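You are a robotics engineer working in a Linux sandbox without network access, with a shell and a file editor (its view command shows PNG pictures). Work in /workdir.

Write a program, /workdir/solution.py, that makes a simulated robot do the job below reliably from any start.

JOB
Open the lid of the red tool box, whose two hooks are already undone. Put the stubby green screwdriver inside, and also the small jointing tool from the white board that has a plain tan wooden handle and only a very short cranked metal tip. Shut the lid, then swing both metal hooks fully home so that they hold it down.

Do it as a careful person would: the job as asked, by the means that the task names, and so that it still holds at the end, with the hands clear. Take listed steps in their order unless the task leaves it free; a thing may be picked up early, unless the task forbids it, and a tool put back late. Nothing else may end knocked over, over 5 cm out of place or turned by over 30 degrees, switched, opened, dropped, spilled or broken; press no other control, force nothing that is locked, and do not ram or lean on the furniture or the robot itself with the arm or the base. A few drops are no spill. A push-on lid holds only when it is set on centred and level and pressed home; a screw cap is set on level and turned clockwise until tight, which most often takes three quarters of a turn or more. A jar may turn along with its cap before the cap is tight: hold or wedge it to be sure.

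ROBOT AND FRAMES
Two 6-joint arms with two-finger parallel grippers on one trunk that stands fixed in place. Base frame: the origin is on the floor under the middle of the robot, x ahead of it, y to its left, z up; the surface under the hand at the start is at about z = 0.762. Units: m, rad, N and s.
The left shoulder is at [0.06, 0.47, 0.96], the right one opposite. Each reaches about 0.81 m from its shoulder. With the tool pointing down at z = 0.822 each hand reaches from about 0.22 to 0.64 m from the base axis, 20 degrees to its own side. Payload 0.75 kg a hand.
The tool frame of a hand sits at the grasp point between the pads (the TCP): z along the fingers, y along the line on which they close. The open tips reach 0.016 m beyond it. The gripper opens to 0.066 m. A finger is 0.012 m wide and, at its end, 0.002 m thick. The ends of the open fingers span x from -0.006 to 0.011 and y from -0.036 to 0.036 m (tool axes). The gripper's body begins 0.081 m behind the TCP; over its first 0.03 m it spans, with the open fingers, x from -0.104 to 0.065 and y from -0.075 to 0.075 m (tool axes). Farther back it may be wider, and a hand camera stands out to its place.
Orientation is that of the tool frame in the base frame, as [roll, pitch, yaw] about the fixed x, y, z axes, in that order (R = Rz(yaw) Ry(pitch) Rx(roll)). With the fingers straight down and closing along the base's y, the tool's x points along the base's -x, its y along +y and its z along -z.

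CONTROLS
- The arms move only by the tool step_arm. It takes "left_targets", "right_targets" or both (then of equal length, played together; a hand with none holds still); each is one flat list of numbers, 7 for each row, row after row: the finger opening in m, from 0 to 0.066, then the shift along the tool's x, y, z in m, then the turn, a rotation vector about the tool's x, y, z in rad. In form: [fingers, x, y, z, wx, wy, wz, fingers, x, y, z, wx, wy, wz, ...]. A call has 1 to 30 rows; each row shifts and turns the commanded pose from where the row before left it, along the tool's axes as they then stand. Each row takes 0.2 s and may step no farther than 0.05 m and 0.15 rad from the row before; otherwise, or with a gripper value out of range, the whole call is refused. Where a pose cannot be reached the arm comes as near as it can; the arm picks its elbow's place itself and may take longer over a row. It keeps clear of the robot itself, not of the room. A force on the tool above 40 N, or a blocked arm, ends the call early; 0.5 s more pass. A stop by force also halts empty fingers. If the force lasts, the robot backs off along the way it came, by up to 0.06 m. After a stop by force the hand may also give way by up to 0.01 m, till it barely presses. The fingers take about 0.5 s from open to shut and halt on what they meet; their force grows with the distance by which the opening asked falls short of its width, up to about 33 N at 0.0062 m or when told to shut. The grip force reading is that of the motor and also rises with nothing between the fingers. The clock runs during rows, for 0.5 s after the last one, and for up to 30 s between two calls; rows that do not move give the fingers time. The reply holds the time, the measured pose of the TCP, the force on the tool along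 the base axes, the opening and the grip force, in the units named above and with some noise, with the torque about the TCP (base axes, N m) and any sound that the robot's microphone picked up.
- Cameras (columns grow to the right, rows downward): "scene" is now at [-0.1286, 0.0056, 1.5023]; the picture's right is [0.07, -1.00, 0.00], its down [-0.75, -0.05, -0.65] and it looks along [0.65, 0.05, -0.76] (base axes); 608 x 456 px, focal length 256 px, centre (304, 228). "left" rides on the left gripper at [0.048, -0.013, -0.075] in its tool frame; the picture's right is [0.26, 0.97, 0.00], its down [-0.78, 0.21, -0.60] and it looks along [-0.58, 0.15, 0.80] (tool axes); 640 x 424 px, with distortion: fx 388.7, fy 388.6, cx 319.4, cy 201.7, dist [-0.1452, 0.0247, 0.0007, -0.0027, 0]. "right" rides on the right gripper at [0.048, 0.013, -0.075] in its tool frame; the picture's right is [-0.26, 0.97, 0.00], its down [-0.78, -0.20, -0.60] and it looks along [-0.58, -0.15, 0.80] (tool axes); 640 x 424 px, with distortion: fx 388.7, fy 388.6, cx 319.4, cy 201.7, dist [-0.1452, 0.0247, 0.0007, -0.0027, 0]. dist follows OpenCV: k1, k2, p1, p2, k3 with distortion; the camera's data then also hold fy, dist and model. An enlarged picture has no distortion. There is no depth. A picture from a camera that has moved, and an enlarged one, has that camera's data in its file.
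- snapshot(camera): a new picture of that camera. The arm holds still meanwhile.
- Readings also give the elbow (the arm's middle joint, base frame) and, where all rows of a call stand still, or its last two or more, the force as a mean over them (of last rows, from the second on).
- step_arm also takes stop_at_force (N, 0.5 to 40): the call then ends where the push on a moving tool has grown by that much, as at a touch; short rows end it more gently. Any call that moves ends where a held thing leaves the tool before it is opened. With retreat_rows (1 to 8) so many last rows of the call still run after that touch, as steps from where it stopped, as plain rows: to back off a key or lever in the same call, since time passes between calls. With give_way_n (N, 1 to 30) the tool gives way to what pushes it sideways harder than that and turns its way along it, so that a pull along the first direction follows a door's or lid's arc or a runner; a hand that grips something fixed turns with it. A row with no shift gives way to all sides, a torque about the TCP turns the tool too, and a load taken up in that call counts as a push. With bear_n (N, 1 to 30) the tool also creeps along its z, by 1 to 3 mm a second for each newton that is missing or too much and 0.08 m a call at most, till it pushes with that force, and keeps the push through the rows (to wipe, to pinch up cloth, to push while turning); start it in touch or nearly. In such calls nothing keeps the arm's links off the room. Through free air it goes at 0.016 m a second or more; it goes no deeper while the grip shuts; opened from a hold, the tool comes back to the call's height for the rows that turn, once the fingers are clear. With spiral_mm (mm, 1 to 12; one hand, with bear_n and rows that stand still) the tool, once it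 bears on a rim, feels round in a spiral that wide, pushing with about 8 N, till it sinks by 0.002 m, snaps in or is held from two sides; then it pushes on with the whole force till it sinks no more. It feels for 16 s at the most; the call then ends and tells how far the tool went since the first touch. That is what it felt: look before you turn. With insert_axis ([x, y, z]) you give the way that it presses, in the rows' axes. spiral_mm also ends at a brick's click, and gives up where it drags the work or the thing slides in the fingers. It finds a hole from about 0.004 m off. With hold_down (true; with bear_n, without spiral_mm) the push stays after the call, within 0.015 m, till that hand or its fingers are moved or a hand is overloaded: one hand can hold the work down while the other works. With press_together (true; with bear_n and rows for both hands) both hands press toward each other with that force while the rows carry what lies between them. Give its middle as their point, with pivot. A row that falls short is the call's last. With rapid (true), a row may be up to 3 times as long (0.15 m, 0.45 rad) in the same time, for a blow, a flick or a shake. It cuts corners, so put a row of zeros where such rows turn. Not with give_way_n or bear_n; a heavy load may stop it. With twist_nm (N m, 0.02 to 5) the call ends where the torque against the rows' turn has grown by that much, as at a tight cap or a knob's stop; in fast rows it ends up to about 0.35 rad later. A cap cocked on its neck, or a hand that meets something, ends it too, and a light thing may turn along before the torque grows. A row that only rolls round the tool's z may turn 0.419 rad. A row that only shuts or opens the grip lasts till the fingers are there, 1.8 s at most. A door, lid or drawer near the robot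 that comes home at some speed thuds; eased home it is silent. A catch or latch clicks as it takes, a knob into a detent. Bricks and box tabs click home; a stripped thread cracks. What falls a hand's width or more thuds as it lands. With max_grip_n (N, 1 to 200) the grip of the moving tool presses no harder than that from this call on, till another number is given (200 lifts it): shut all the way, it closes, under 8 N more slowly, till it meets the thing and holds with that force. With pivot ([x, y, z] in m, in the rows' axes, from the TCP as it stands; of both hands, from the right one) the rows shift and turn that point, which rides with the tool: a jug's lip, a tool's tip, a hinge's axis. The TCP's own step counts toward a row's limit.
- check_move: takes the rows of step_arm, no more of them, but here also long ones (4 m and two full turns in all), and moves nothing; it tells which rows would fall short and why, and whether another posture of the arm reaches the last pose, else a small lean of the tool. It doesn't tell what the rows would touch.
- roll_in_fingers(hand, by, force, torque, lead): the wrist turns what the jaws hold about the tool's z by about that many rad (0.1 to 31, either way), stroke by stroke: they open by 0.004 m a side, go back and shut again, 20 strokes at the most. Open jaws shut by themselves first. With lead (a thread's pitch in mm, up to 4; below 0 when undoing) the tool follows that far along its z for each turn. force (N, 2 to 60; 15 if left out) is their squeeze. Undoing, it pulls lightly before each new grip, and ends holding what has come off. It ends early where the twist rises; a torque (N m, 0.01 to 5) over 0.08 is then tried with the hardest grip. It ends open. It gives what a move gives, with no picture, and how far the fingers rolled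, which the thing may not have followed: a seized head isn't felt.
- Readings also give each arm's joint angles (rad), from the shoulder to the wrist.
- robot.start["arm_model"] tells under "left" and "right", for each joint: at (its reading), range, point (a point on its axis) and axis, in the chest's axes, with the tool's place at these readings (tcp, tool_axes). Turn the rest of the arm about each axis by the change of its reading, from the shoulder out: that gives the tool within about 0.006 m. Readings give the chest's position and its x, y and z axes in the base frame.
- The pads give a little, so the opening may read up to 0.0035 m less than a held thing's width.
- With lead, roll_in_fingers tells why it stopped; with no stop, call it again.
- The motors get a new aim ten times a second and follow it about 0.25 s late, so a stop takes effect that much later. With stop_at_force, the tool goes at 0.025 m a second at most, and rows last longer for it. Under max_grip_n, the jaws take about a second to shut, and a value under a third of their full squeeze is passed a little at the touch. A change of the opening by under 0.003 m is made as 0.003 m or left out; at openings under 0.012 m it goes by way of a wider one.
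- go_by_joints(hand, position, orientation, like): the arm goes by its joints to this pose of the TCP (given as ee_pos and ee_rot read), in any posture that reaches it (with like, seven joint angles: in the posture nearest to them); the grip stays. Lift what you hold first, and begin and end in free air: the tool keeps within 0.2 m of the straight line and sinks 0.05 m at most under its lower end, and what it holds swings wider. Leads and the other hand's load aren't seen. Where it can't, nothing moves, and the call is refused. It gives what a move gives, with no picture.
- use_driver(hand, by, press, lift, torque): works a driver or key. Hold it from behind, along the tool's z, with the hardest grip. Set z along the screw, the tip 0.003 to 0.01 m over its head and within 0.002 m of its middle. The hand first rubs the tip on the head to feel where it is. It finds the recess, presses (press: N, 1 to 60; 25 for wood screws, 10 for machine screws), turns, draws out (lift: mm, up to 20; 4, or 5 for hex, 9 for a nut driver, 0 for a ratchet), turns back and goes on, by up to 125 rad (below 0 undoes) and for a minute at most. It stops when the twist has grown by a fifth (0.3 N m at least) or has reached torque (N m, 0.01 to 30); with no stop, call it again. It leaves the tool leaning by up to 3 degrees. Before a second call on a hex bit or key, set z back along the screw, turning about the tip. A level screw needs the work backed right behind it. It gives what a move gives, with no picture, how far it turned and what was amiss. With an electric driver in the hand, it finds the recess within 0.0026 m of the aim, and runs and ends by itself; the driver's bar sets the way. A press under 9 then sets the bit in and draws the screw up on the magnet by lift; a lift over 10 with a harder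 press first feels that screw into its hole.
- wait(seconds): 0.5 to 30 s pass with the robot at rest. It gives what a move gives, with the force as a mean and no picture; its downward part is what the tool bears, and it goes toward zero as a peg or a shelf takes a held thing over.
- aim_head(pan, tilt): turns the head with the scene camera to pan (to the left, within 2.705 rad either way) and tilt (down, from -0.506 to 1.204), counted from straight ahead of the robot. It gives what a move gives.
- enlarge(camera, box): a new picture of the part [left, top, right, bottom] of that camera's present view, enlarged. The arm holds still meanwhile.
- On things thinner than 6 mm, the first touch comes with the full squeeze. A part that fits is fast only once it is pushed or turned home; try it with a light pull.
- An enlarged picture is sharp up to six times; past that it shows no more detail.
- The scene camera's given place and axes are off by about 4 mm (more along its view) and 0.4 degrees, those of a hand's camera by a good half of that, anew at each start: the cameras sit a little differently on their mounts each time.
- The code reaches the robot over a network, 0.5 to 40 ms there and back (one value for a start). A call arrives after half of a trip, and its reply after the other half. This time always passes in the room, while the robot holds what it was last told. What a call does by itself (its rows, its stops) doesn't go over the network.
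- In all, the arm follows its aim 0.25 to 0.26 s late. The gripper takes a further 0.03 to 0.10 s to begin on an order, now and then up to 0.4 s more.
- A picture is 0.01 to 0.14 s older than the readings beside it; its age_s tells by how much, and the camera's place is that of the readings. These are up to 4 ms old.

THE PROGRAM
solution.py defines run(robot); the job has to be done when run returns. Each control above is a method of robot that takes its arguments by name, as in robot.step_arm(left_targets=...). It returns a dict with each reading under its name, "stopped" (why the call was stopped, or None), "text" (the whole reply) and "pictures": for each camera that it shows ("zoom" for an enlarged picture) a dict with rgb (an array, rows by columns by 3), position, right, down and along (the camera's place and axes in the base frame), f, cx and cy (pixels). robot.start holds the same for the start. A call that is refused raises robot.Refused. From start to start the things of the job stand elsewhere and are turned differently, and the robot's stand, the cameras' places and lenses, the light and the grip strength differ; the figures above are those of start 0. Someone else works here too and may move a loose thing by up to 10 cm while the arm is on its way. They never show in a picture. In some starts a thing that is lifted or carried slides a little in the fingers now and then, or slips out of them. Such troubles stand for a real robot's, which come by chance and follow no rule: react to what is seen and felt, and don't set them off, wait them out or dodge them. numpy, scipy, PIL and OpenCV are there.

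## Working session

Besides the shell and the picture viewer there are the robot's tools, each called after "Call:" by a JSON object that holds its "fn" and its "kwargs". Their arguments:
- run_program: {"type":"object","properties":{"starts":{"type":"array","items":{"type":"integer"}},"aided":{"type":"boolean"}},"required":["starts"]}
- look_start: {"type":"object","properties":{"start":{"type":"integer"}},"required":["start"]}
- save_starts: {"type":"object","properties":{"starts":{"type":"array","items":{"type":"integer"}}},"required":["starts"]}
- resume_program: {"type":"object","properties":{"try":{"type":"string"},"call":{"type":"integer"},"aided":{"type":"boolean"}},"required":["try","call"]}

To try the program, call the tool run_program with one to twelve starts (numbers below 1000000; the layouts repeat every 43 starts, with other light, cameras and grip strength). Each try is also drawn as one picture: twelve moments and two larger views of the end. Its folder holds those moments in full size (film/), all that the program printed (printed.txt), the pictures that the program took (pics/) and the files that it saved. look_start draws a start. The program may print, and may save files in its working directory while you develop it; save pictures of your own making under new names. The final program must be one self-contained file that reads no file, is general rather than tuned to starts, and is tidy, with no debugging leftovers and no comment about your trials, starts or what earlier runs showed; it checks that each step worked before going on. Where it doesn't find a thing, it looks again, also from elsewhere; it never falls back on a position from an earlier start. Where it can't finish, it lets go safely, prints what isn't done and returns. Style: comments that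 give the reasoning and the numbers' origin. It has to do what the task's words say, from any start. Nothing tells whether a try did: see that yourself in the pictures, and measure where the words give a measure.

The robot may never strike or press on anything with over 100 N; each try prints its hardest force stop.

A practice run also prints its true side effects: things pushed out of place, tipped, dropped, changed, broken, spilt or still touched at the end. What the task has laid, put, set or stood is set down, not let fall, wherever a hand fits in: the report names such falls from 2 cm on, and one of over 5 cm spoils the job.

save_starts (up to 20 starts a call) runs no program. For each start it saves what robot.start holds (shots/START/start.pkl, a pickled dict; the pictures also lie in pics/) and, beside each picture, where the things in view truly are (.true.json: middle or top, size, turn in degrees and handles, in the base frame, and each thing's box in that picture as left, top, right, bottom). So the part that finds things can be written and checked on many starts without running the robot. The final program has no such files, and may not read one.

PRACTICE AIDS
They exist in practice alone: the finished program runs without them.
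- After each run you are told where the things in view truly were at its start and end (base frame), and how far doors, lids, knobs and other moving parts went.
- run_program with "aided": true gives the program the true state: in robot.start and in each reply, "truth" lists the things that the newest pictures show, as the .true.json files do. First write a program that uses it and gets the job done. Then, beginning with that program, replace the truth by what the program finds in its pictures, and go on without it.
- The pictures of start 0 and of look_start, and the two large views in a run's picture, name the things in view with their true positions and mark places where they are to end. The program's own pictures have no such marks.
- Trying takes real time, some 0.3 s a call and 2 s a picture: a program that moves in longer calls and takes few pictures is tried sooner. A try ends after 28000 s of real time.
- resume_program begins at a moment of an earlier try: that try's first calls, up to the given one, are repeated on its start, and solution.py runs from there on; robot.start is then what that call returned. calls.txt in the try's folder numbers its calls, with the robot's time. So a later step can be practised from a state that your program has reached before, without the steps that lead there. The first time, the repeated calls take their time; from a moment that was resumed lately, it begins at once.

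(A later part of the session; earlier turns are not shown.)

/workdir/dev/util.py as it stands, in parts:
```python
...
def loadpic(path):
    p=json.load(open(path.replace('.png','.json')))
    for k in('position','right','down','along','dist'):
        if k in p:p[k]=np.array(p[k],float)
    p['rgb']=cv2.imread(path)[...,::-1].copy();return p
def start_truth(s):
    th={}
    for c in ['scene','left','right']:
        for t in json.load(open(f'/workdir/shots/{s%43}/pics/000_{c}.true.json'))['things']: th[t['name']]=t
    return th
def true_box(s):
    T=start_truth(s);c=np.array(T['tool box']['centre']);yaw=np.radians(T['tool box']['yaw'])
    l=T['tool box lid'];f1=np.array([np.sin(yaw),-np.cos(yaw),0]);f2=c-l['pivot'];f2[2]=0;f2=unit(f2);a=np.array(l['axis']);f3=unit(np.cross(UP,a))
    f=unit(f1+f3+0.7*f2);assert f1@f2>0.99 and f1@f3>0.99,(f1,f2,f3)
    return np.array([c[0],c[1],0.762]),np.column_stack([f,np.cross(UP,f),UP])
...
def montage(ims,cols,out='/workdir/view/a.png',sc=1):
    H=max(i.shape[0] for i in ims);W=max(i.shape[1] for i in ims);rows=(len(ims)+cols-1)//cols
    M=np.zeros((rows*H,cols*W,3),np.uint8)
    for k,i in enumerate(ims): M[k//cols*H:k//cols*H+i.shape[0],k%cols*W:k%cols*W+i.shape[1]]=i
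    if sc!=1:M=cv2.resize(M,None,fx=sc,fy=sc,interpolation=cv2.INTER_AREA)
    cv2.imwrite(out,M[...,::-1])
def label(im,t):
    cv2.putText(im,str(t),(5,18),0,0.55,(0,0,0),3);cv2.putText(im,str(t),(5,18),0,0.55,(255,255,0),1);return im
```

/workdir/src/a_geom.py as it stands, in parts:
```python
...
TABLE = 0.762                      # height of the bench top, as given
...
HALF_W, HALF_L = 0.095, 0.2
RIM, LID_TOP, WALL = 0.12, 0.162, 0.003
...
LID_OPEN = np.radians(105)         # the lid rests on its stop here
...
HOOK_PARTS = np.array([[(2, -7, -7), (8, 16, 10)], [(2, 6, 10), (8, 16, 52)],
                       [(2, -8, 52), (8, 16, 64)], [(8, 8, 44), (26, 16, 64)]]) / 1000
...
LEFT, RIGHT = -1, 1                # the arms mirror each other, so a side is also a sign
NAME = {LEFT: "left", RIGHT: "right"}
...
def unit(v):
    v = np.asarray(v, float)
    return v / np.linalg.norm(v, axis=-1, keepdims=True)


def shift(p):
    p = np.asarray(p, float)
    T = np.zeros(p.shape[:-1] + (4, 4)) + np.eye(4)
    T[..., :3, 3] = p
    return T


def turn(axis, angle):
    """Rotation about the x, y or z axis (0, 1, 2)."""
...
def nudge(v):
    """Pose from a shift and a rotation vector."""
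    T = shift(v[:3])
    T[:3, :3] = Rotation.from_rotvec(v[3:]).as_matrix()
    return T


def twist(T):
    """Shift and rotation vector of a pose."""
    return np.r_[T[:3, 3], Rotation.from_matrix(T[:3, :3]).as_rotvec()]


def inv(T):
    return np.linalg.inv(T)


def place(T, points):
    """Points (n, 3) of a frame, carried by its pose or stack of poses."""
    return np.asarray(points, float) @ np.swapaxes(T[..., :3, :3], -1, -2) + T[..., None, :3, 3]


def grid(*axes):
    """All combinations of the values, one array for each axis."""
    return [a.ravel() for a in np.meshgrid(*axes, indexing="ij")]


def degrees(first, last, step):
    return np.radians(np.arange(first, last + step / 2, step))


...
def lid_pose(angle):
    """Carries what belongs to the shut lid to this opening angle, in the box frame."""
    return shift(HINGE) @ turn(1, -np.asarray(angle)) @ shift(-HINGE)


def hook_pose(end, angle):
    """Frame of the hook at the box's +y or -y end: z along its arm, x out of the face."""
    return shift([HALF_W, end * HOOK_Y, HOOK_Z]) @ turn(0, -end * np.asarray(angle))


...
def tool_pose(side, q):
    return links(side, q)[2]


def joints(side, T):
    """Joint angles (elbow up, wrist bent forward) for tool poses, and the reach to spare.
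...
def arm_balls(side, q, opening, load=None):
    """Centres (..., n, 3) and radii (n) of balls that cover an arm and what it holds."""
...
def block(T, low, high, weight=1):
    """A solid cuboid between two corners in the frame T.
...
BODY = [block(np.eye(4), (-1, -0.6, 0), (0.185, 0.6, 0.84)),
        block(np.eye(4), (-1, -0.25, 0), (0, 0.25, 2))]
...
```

```bash
cd /workdir; cat > src/c_sight.py <<'EOF'


# ---------------------------------------------------------------- pictures
HEAD = 0                           # the scene camera, beside LEFT and RIGHT


class Picture:
    """A picture with its lens, its camera's given pose and the best estimate of the true one."""

    def __init__(self, data, camera, motors):
        self.rgb, self.camera, self.motors = data["rgb"], camera, motors
        self.given = shift(data["position"])
        axes = np.array([data["right"], data["down"], data["along"]]).T
        self.given[:3, :3] = Rotation.from_matrix(axes).as_matrix()
        self.pose = self.given
        self.focal = np.array([data["f"], data.get("fy", data["f"])])
        self.centre = np.array([data["cx"], data["cy"]]) - 0.5
        self.dist = np.array(data.get("dist", np.zeros(5)), float)
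        # The square root evens out contrast between the lamps' glare and the shadows.
        self.tone = cv2.GaussianBlur(np.sqrt(self.rgb.astype(np.float32) + 4), (0, 0), 1.0)
        self.free = np.ones(self.rgb.shape[:2], np.float32)

    @property
    def eye(self):
        return self.pose[:3, 3]

    def pixels(self, points, pose=None):
        pose = self.pose if pose is None else pose
        d = (points - pose[:3, 3]) @ pose[:3, :3]
        depth = np.maximum(d[..., 2], 1e-4)
        x, y = d[..., 0] / depth, d[..., 1] / depth
        k1, k2, p1, p2 = self.dist[:4]
        r = np.minimum(x * x + y * y, 2)           # the lens model holds only near the picture
        k = 1 + r * (k1 + r * k2)
        tangential = np.minimum(r, 1) < 1
        uv = np.stack([x * k + tangential * (2 * p1 * x * y + p2 * (r + 2 * x * x)),
                       y * k + tangential * (2 * p2 * x * y + p1 * (r + 2 * y * y))], -1)
        return np.clip(uv * self.focal + self.centre, -1e4, 1e4)

    def rays(self, uv):
        """Unit lines of sight through pixels (n, 2)."""
        flat = cv2.undistortPoints(((uv - self.centre) / self.focal)[:, None], np.eye(3), self.dist)
        return unit(np.c_[flat[:, 0], np.ones(len(uv))]) @ self.pose[:3, :3].T

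    def mask(self, centres, radii):
        """Marks what these balls cover, with a margin that grows with their distance."""
        height, width = self.free.shape
        u, v = np.meshgrid(np.arange(1.5, width, 4), np.arange(1.5, height, 4))
        far = np.linalg.norm(centres - self.eye, axis=1)
        radii = radii + 0.002 + 0.015 * far
        ahead = far > radii + 0.012                # the camera itself sits within some
        cosines = self.rays(np.c_[u.ravel(), v.ravel()]) @ unit(centres - self.eye)[ahead].T
        covered = (cosines > np.sqrt(1 - (radii / far)[ahead] ** 2)).any(1).reshape(u.shape)
        self.free = cv2.resize(np.float32(~covered), (width, height))

    def shows(self, points):
        return sample(self.free, self.pixels(points)) > 0.99

    def normals(self, points, ways):
        """Pixels of points on edges, and the directions across those edges in the picture."""
        uv = self.pixels(points)
        along = unit(self.pixels(points + 1e-4 * ways) - uv + 1e-12)
        return uv, along[..., ::-1] * [1, -1]

    def edge_maps(self, slack):
        """Edge strength, 0 to 1, across each of 12 directions, within slack pixels."""
        gx, gy = (cv2.Sobel(self.tone, -1, *d) / 4 for d in ((1, 0), (0, 1)))
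        maps = []
        for a in degrees(0, 165, 15):
            c, s = np.float32([np.cos(a), np.sin(a)])
            across = np.linalg.norm(gx * c + gy * s, axis=2)
            across = np.maximum(across - np.linalg.norm(gy * c - gx * s, axis=2), 0)
            strength = np.where(self.free > 0.99, across / (across + 1), 0.15)
            maps.append(cv2.dilate(strength, np.ones((2 * slack + 1,) * 2, np.uint8)))
        return np.array(maps)

    def edge_strength(self, maps, points, ways):
        uv, normal = self.normals(points, ways)
        bins = np.rint(np.arctan2(normal[..., 1], normal[..., 0]) * 12 / np.pi).astype(int) % 12
        u, v = np.moveaxis(np.rint(uv).astype(int), -1, 0)
        inside = (u >= 0) & (v >= 0) & (u < maps.shape[2]) & (v < maps.shape[1])
        return np.where(inside, maps[bins, v * inside, u * inside], 0.15)

    def redness(self):
        """Red over green: the box's paint keeps this under the blue lamp as under the orange."""
        red, green = self.tone[..., 0] ** 2, self.tone[..., 1] ** 2
        return (red - green) / (red + green + 20)


def sample(image, uv, outside=0):
    """The image's values at pixels (..., 2)."""
    flat = np.float32(uv).reshape(-1, 2)
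    padded = np.resize(flat, (len(flat) // 1000 + 1, 1000, 2))
    values = cv2.remap(image, padded, None, cv2.INTER_LINEAR, borderValue=(outside,) * 4)
    return values.reshape(-1, *image.shape[2:])[:len(flat)].reshape(uv.shape[:-1] + image.shape[2:])


def hidden(eye, points, solids):
    """Whether a solid stands between the eye and each point."""
    result = np.zeros(len(points), bool)
    for into, half, _ in solids:
        start = into[:3, :3] @ eye + into[:3, 3]
        way = place(into, points) - start + 1e-12
        near, far = np.sort([(-half - start) / way, (half - start) / way], 0)
        result |= (near.max(1) < np.minimum(far.min(1), 0.99)) & (far.min(1) > 0)
    return result


def cuboid_edges(T, low, high, eye, step, radius=0.0):
    """Points on the edges of a cuboid that face the eye, and those edges' directions."""
    eye = place(inv(T), [eye])[0]
    low, high = np.minimum(low, high), np.maximum(low, high)
    points, ways = [], []
    for a, sb, sc in itertools.product(range(3), (-1, 1), (-1, 1)):
        way, faces = np.eye(3)[a], np.eye(3)[[(a + 1) % 3, (a + 2) % 3]] * [[sb], [sc]]
        out = faces.sum(0)
        corner = np.where(out > 0, high, low) * np.abs(out)
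        facing = faces @ (eye - corner) > 0
        if facing.any():
            # A rounded edge shows its middle between two faces, else where sight grazes it.
            bulge = unit(out if facing.all() else np.cross(way, eye - corner))
            bulge *= np.sign(bulge @ out)
            t = np.arange(low[a] + 2 * radius + step / 2, high[a] - 2 * radius, step)
            points.append(corner + radius * (bulge - out) + np.outer(t, way))
            ways.append(np.tile(way, (len(t), 1)))
    return place(T, np.concatenate(points)), np.concatenate(ways) @ T[:3, :3].T


def box_parts(box, angle):
    """The box as one cuboid, or as two with its lid open."""
    w, l = HALF_W, HALF_L
    if angle == 0:
        return [(box, (-w, -l, 0), (w, l, LID_TOP))]
    return [(box, (-w, -l, 0), (w, l, RIM)),
            (box @ lid_pose(angle), (-w, -l, RIM), (w, l, LID_TOP))]


def box_edges(box, angle, eye, step, others=()):
    parts = box_parts(box, angle)
    edges = []
    for part in parts:
        points, ways = cuboid_edges(*part, eye, step, 0.004)
        seen = ~hidden(eye, points, [block(*p) for p in parts if p is not part] + list(others))
        edges.append(np.c_[points, ways][seen])
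    return np.hsplit(np.concatenate(edges), 2)


def on_bench(x, y, yaw, z=TABLE):
    return shift(np.stack(np.broadcast_arrays(x, y, z), -1)) @ turn(2, yaw)


def yaw_of(T):
    return np.arctan2(T[..., 1, 0], T[..., 0, 0])


def search_box(picture, angle):
    """The best match for the box anywhere within reach, as (score, x, y, yaw).

    Its edges should be edges in the picture, with red inside them and none around them.
    """
    red = np.clip(picture.redness(), 0, 0.35) * picture.free + 0.1 * (1 - picture.free)

    def scores(maps, x, y, yaw, near):
        box = on_bench(*near, yaw)
        points, ways = box_edges(box, angle, picture.eye, 0.025)
        lattice = np.array(grid((0.12, 0.88), np.linspace(0.04, 0.96, 7), (0.12, 0.88))).T
        inside = np.concatenate([place(T, low + lattice * np.subtract(high, low))
                                 for T, low, high in box_parts(box, angle)])
        moves = np.c_[x - near[0], y - near[1], 0 * x][:, None]
        return (picture.edge_strength(maps, points + moves, ways).mean(1)
                + 1.5 * sample(red, picture.pixels(inside + moves)).mean(1))

    scale = picture.focal[0] / 256
    coarse, fine = picture.edge_maps(round(2 * scale)), picture.edge_maps(round(0.7 * scale))
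    x, y = grid(np.arange(0.26, 0.66, 0.014), np.arange(-0.45, 0.45, 0.014))
    found = []
    for yaw in degrees(-90, 266 if angle else 86, 4):
        score = scores(coarse, x, y, yaw, (0.4, 0))
        found.append((score.max(), x[score.argmax()], y[score.argmax()], yaw))
    refined = []
    for (_, x0, y0, yaw0), by in itertools.product(sorted(found)[-6:], degrees(-3, 3, 1.5)):
        x, y = grid(x0 + np.linspace(-0.02, 0.02, 11), y0 + np.linspace(-0.02, 0.02, 11))
        score = scores(fine, x, y, yaw0 + by, (x0, y0))
        refined.append((score.max(), x[score.argmax()], y[score.argmax()], yaw0 + by))
    return max(refined)


def hook_scores(picture, box, end):
    """How well the picture's edges fit a hook at each whole degree from -10 to 90."""
    maps = picture.edge_maps(1)
    scores = []
    for angle in degrees(-10, 90, 1):
        T = box @ hook_pose(end, angle)
        edges = [cuboid_edges(T, low, high, picture.eye, 0.002)
                 for low, high in HOOK_PARTS * [1, end, 1]]
        points, ways = (np.concatenate(e) for e in zip(*edges))
        scores.append(picture.edge_strength(maps, points, ways).mean())
    return np.array(scores)


# ---------------------------------------------------------------- what is truly where
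class Estimate:
    """A Kalman filter for the box's pose and for the errors of the cameras and the arms.

    The hands lie some degrees from where their motors say.  An offset on each joint accounts
    for that, and every picture of the box, whose shape is known, tells something about them.
    """
    BOX = slice(0, 3)
    MOUNT = {HEAD: slice(3, 9), LEFT: slice(9, 15), RIGHT: slice(15, 21)}
    JOINTS = {LEFT: slice(21, 27), RIGHT: slice(27, 33)}

    def __init__(self):
        self.x = np.zeros(33)
        head = [0.004, 0.004, 0.006] + [0.007] * 3
        hand = [0.002] * 3 + [0.004] * 3
        offsets = [0.014, 0.008, 0.012, 0.035, 0.028, 0.028]       # the wrist's are the larger
        self.P = np.diag(np.r_[1, 1, 1, head, hand, hand, offsets, offsets] ** 2)
        self.random = np.random.default_rng(0)

    @property
    def box(self):
        return on_bench(*self.x[self.BOX])

    def offsets(self, side):
        return self.x[self.JOINTS[side]]

    def set_box(self, box, spread):
        self.x[self.BOX] = *box[:2, 3], yaw_of(box)
        self.P[self.BOX] = self.P[:, self.BOX] = 0
        self.loosen_box(spread)

    def loosen_box(self, spread):
        """The box may have slid by about so much, at its middle and at its ends."""
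        self.P[self.BOX, self.BOX] += np.diag([spread, spread, spread / HALF_L]) ** 2

    def camera(self, picture, x=None):
        x, side = self.x if x is None else x, picture.camera
        pose = picture.given @ nudge(x[self.MOUNT[side]])
        if side == HEAD:
            return pose
        true = tool_pose(side, picture.motors + x[self.JOINTS[side]])
        return true @ inv(tool_pose(side, picture.motors)) @ pose

    def learn(self, picture, angle, others):
        """Fits the box's edges in a picture and takes that in.  Tells whether they fitted."""
        if picture.camera != HEAD:         # the offsets drift a little with posture and load
            joints_ = self.JOINTS[picture.camera]
            self.P[joints_, joints_] += 0.002 ** 2 * np.eye(6)

        def seen_from(x):
            return inv(on_bench(*x[self.BOX])) @ self.camera(picture, x)

        back = inv(seen_from(self.x))
        H = np.array([twist(seen_from(self.x + d) @ back) for d in 1e-6 * np.eye(33)]).T / 1e-6
        S = H @ self.P @ H.T + np.diag([0.0005] * 3 + [0.001] * 3) ** 2
        fit = self.fit(picture, angle, others, S)
        if fit:
            gain = self.P @ H.T @ inv(S)
            self.x += gain @ fit[0]
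            self.P -= gain @ (S - fit[1]) @ gain.T
        picture.pose = self.camera(picture)
        return bool(fit)

    def fit(self, picture, angle, others, S):
        """The camera's shift and turn in the box's frame, and their covariance, from prior S."""
        box, given, root = self.box, self.camera(picture), np.linalg.cholesky(S)

        def posed(z):                      # z counts in standard deviations
            return box @ nudge(root @ z) @ inv(box) @ given

        z = np.zeros(6)
        for reach in (None, 10, 4, 3):
            picture.pose = posed(z)
            step = 4 * max(np.linalg.norm(picture.eye - box[:3, 3]) - 0.1, 0.15) / picture.focal[0]
            points, ways = box_edges(box, angle, picture.eye, step, others)
            shown = picture.shows(points)
            if shown.sum() < 30:
                return None
            points, ways = points[shown], ways[shown]
            uv, normal = picture.normals(points, ways)
            J = np.array([((picture.pixels(points, posed(z + d)) - uv) * normal).sum(1)
                          for d in 1e-3 * np.eye(6)]).T / 1e-3
            span = reach or int(np.clip(3 * np.linalg.norm(J, axis=1).max(), 8, 80))
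            strength = edge_profiles(picture, uv, normal, span)
            if reach is None:
                z = self.search(strength, J, span)
                continue
            # The strongest edge near each point, to a fraction of a pixel.
            at = np.argmax(strength - 0.1 * np.linspace(-1, 1, 2 * span + 1) ** 2, 1)
            rows, inner = np.arange(len(at)), np.clip(at, 1, 2 * span - 1)
            a, b, c = (strength[rows, inner + k] for k in (-1, 0, 1))
            good = (at == inner) & (b > 0.35)
            off = inner - span + np.clip(0.5 * (a - c) / (a - 2 * b + c - 1e-9), -1, 1)
            change = np.zeros(6)
            for scale in np.geomspace(span / 2, 1, 8):
                agree = good / (1 + ((off - J @ change) / scale) ** 2) ** 2
                # Neighbouring points err alike, so each counts as if it were 3 px uncertain.
                A = J.T @ (agree[:, None] * J) / 9 + np.eye(6)
                change = np.linalg.solve(A, J.T @ (agree * off) / 9 - z)
            z = z + change
        self.support = (agree > 0.3).mean(), len(agree), np.linalg.norm(z)
        if (agree > 0.3).mean() < 0.4 or np.linalg.norm(z) > 7:
            return None
        return root @ z, root @ inv(A) @ root.T

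    def search(self, strength, J, span):
        """Random search, narrowing in rounds, for the pose that puts most points on edges."""
        poses = self.random.normal(size=(8000, 6)) * 1.2
        for width, spread in ((9, 0.3), (7, 0.2), (5, 0.1), (3, 0.05), (3, 0.03), (1, 0)):
            table = np.pad(maximum_filter1d(strength, width, axis=1), ((0, 0), (1, 1)),
                           constant_values=0.25)
            at = np.clip(np.rint(poses @ J.T).astype(int) + span + 1, 0, 2 * span + 2)
            score = table[np.arange(len(J)), at].sum(1) - (poses ** 2).sum(1)
            best = poses[np.argsort(-score)[:40]]
            poses = np.r_[best, np.repeat(best, 60, 0) + self.random.normal(size=(2400, 6)) * spread]
        return best[0]


def edge_profiles(picture, uv, normal, span):
    """Edge strength, 0 to 1, at each pixel within span across the given edge points."""
    line = uv[:, None] + normal[:, None] * np.arange(-span - 1, span + 2)[:, None]
    along = normal[:, None, ::-1] * [2, -2]
    tone = sum(sample(picture.tone, line + k * along) for k in (-1, 0, 1)) / 3
    contrast = np.linalg.norm(tone[:, 2:] - tone[:, :-2], axis=2)
    free = sample(picture.free, line) > 0.99
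    return np.where(free[:, 2:] & free[:, :-2], contrast / (contrast + 1), 0.25)
EOF
cat > dev/lib.py <<'EOF'
import sys,time,pickle,glob,json,os
exec(''.join(open(f).read() for f in sorted(glob.glob('/workdir/src/[a-y]_*.py'))))
from util import true_box,start_truth,montage,label,loadpic
np.set_printoptions(precision=3,suppress=True,linewidth=160)
def boxT(s):
    c,B=true_box(s);T=shift(c);T[:3,:3]=B;return T
def things(s):
    T=start_truth(s);a=T['stubby screwdriver']['centre']
    return shift(a)@turn(2,-np.pi/2)@shift([-0.0215,0,0.0005]),shift([a[0]+0.294,a[1]-0.643,0.791])@turn(2,np.radians(67))@shift([-0.0155,0.0275,0]),a[:2]
def motors_of(r,side):
    T=shift(r[NAME[side]+'_ee_pos']);T[:3,:3]=Rotation.from_euler('xyz',r[NAME[side]+'_ee_rot']).as_matrix();return joints(side,T)[0]
def mkpic(data,cam,r):
    p=Picture(data,cam,motors_of(r,cam) if cam else None)
    b=[arm_balls(s,motors_of(r,s),r[NAME[s]+'_grip_width']) for s in(LEFT,RIGHT)];p.mask(*(np.concatenate(x) for x in zip(*b)));return p
def dots(im,p,P,col=(0,255,0),r=1):
    for u,v in p.pixels(P):cv2.circle(im,(int(u*16),int(v*16)),r*12,col,-1,cv2.LINE_AA,4)
def show(p):
    im=p.rgb.copy();im[cv2.morphologyEx(np.uint8(p.free>0.99),cv2.MORPH_GRADIENT,np.ones((2,2)))>0]=(0,255,255);return im
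EOF
cat > dev/t1.py <<'EOF'
from lib import *
ims=[]
for s in range(int(sys.argv[1]),43,2):
    r=pickle.load(open(f'../shots/{s}/start.pkl','rb'));p=mkpic(r['pictures']['scene'],HEAD,r);t=time.time()
    sc,x,y,yaw=search_box(p,0);B=boxT(s);t1=time.time()-t
    e=Estimate();e.set_box(on_bench(x,y,yaw),0.008);ok=e.learn(p,0,BODY[:1])
    f=lambda x,y,yaw:np.r_[(np.array([x,y])-B[:2,3])*1000,(np.degrees(yaw-yaw_of(B))+90)%180-90].round(1)
    print(s,'%.2f'%sc,f(x,y,yaw),ok,f(*e.x[:3]),np.round(e.support,2),'%.1f'%t1,'open %.2f'%search_box(p,LID_OPEN)[0] if s<10 else '',flush=True)
    im=show(p);dots(im,p,box_edges(e.box,0,p.eye,0.01)[0]);ims.append(label(im[100:330,130:530].copy(),s))
montage(ims,4,f'/workdir/view/t{sys.argv[1]}.png')
EOF
cd dev; export OMP_NUM_THREADS=1; (python t1.py 0 > /tmp/f0 & python t1.py 1 > /tmp/f1; wait); sort -n /tmp/f0 /tmp/f1
```

```text
0 1.01 [-7.  -4.  -1.1] True [-3.  -2.7  0.1] [  0.87 120.     0.86] 1.4 open 0.95
1 1.12 [ 0.  -7.   0.9] True [ 2.1 -5.8  0.3] [  0.88 163.     0.56] 1.3 open 0.92
2 0.98 [-11.    2.   -1.6] True [-7.1  1.9 -0.3] [  0.89 135.     1.06] 1.3 open 0.85
3 1.03 [-2.   4.   1.1] True [0.2 3.  0.1] [  0.88 113.     0.68] 1.3 open 0.95
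4 1.11 [-6.  -3.  -0.9] True [-2.1 -2.4 -0.4] [  0.89 132.     0.68] 1.3 open 0.93
5 1.01 [-14.    7.    1.4] True [-10.3   6.1   0.4] [  0.85 124.     0.84] 1.3 open 0.88
6 0.99 [-1.   5.   0.1] True [0.1 4.7 0.4] [  0.87 159.     0.55] 1.3 open 0.79
7 0.95 [-10.    9.    2.1] True [-4.6  5.8  0.8] [  0.79 153.     1.5 ] 1.4 open 0.86
8 1.00 [-5.   3.   0.8] True [-1.8  1.5  0.4] [  0.83 126.     1.09] 1.3 open 0.91
9 1.02 [-2.   6.   1.4] True [2.7 4.1 0.5] [  0.71 123.     1.18] 1.4 open 0.89
10 0.95 [ 0.  -4.   0.9] True [-1.1 -4.7  0.5] [  0.84 159.     0.33] 1.4 
11 1.04 [-8.   1.  -1.2] True [-6.3  1.1 -0.1] [  0.83 144.     0.63] 1.4 
12 0.94 [-3.  -1.  -0.1] True [ 1.  -1.9  0.2] [  0.89 146.     0.86] 1.4 
13 0.96 [ 3.  -3.  -2.4] True [ 4.2 -1.4 -0.4] [  0.92 133.     0.95] 1.5 
14 1.06 [-9.   0.   1.3] True [-5.   0.6  0.5] [  0.96 119.     0.83] 1.4 
15 1.04 [-4.   0.   0.8] True [-2.1 -0.2 -0.4] [  0.88 138.     0.63] 1.5 
16 1.01 [-3.  -2.   0.2] True [-1.1 -2.4  0.3] [  0.84 145.     0.55] 1.4 
17 1.00 [-5.   4.   1.9] True [-0.9  4.   0.6] [  0.84 127.     1.04] 1.4 
18 0.94 [-12.   -3.   -1.2] True [-7.1 -4.2 -0.1] [  0.9  131.     1.09] 1.4 
19 0.96 [-1.   0.  -1.2] True [ 2.6 -0.9 -0.2] [  0.85 163.     1.15] 1.4 
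20 0.97 [-16.    3.    0.3] True [-11.6   1.7   0.2] [  0.85 144.     0.7 ] 1.4 
21 1.05 [-8.   0.   0.4] True [-2.2 -3.2 -0.6] [  0.88 145.     1.47] 1.4 
22 0.98 [ 7.  -4.   2.6] True [ 6.9 -5.2  0.7] [  0.79 135.     0.99] 1.4 
23 1.07 [ 6.  -6.   0.8] True [ 4.6 -5.4  0.2] [  0.84 160.     0.57] 1.4 
24 1.05 [-11.    2.   -0.8] True [-9.3  3.3 -0.4] [  0.93 140.     0.5 ] 1.4 
25 1.07 [-7.  -6.  -0.8] True [-4.6 -6.1 -0.5] [  0.96 122.     0.48] 1.4 
26 0.97 [-16.    9.    1.3] True [-11.5  10.3   0.5] [  0.68 111.     0.86] 1.3 
27 1.05 [-10.    1.   -1.1] True [-7.   0.4 -0.9] [  0.94 171.     0.54] 1.4 
28 0.94 [-1.  -3.   2.9] True [ 2.3 -3.2  0.5] [  0.83 121.     1.28] 1.4 
29 0.99 [-1.   8.   0.4] True [ 2.5  6.1 -0.4] [  0.9 122.    1. ] 1.4 
30 1.06 [ 4.   6.  -0.2] True [6.8 3.9 0.2] [  0.93 179.     1.09] 1.4 
31 0.96 [-6.   5.  -1.9] True [-1.2  4.  -0.6] [  0.85 141.     1.14] 1.3 
32 1.02 [-5.   8.  -1.1] True [-0.4  6.2  0.1] [  0.86 131.     1.3 ] 1.4 
33 1.02 [-3.  -1.  -1.9] True [ 0.1 -3.9 -0.7] [  0.82 176.     1.12] 1.4 
34 1.05 [-7.  -4.  -0.2] True [-3.5 -5.3 -0.5] [  0.75 169.     1.05] 1.4 
35 0.96 [-9.   4.   0.3] True [-4.9  5.1  0.3] [  0.89 130.     0.71] 1.4 
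36 1.06 [-6.   6.   0.3] True [-2.2  6.3 -0.1] [  0.82 158.     0.88] 1.4 
37 0.97 [-10.    8.   -0.7] True [-7.7  8.8 -0. ] [  0.73 124.     0.58] 1.3 
38 0.97 [-5.   6.   0.9] True [-1.1  4.9 -0.1] [  0.64 139.     1.28] 1.4 
39 0.96 [-13.    5.   -0.4] True [-7.8  2.3 -0.2] [  0.76 132.     0.95] 1.4 
40 0.97 [ 1.  -3.  -1.8] True [ 3.7 -3.2 -0.6] [  0.99 120.     0.67] 1.4 
41 0.92 [-4.  -8.  -1.3] True [-1.5 -7.4 -0.4] [  0.85 113.     0.61] 1.3 
42 0.97 [ 7.  12.   0.9] True [ 8.7 12.6  0.1] [  0.83 135.     0.56] 1.3 
```

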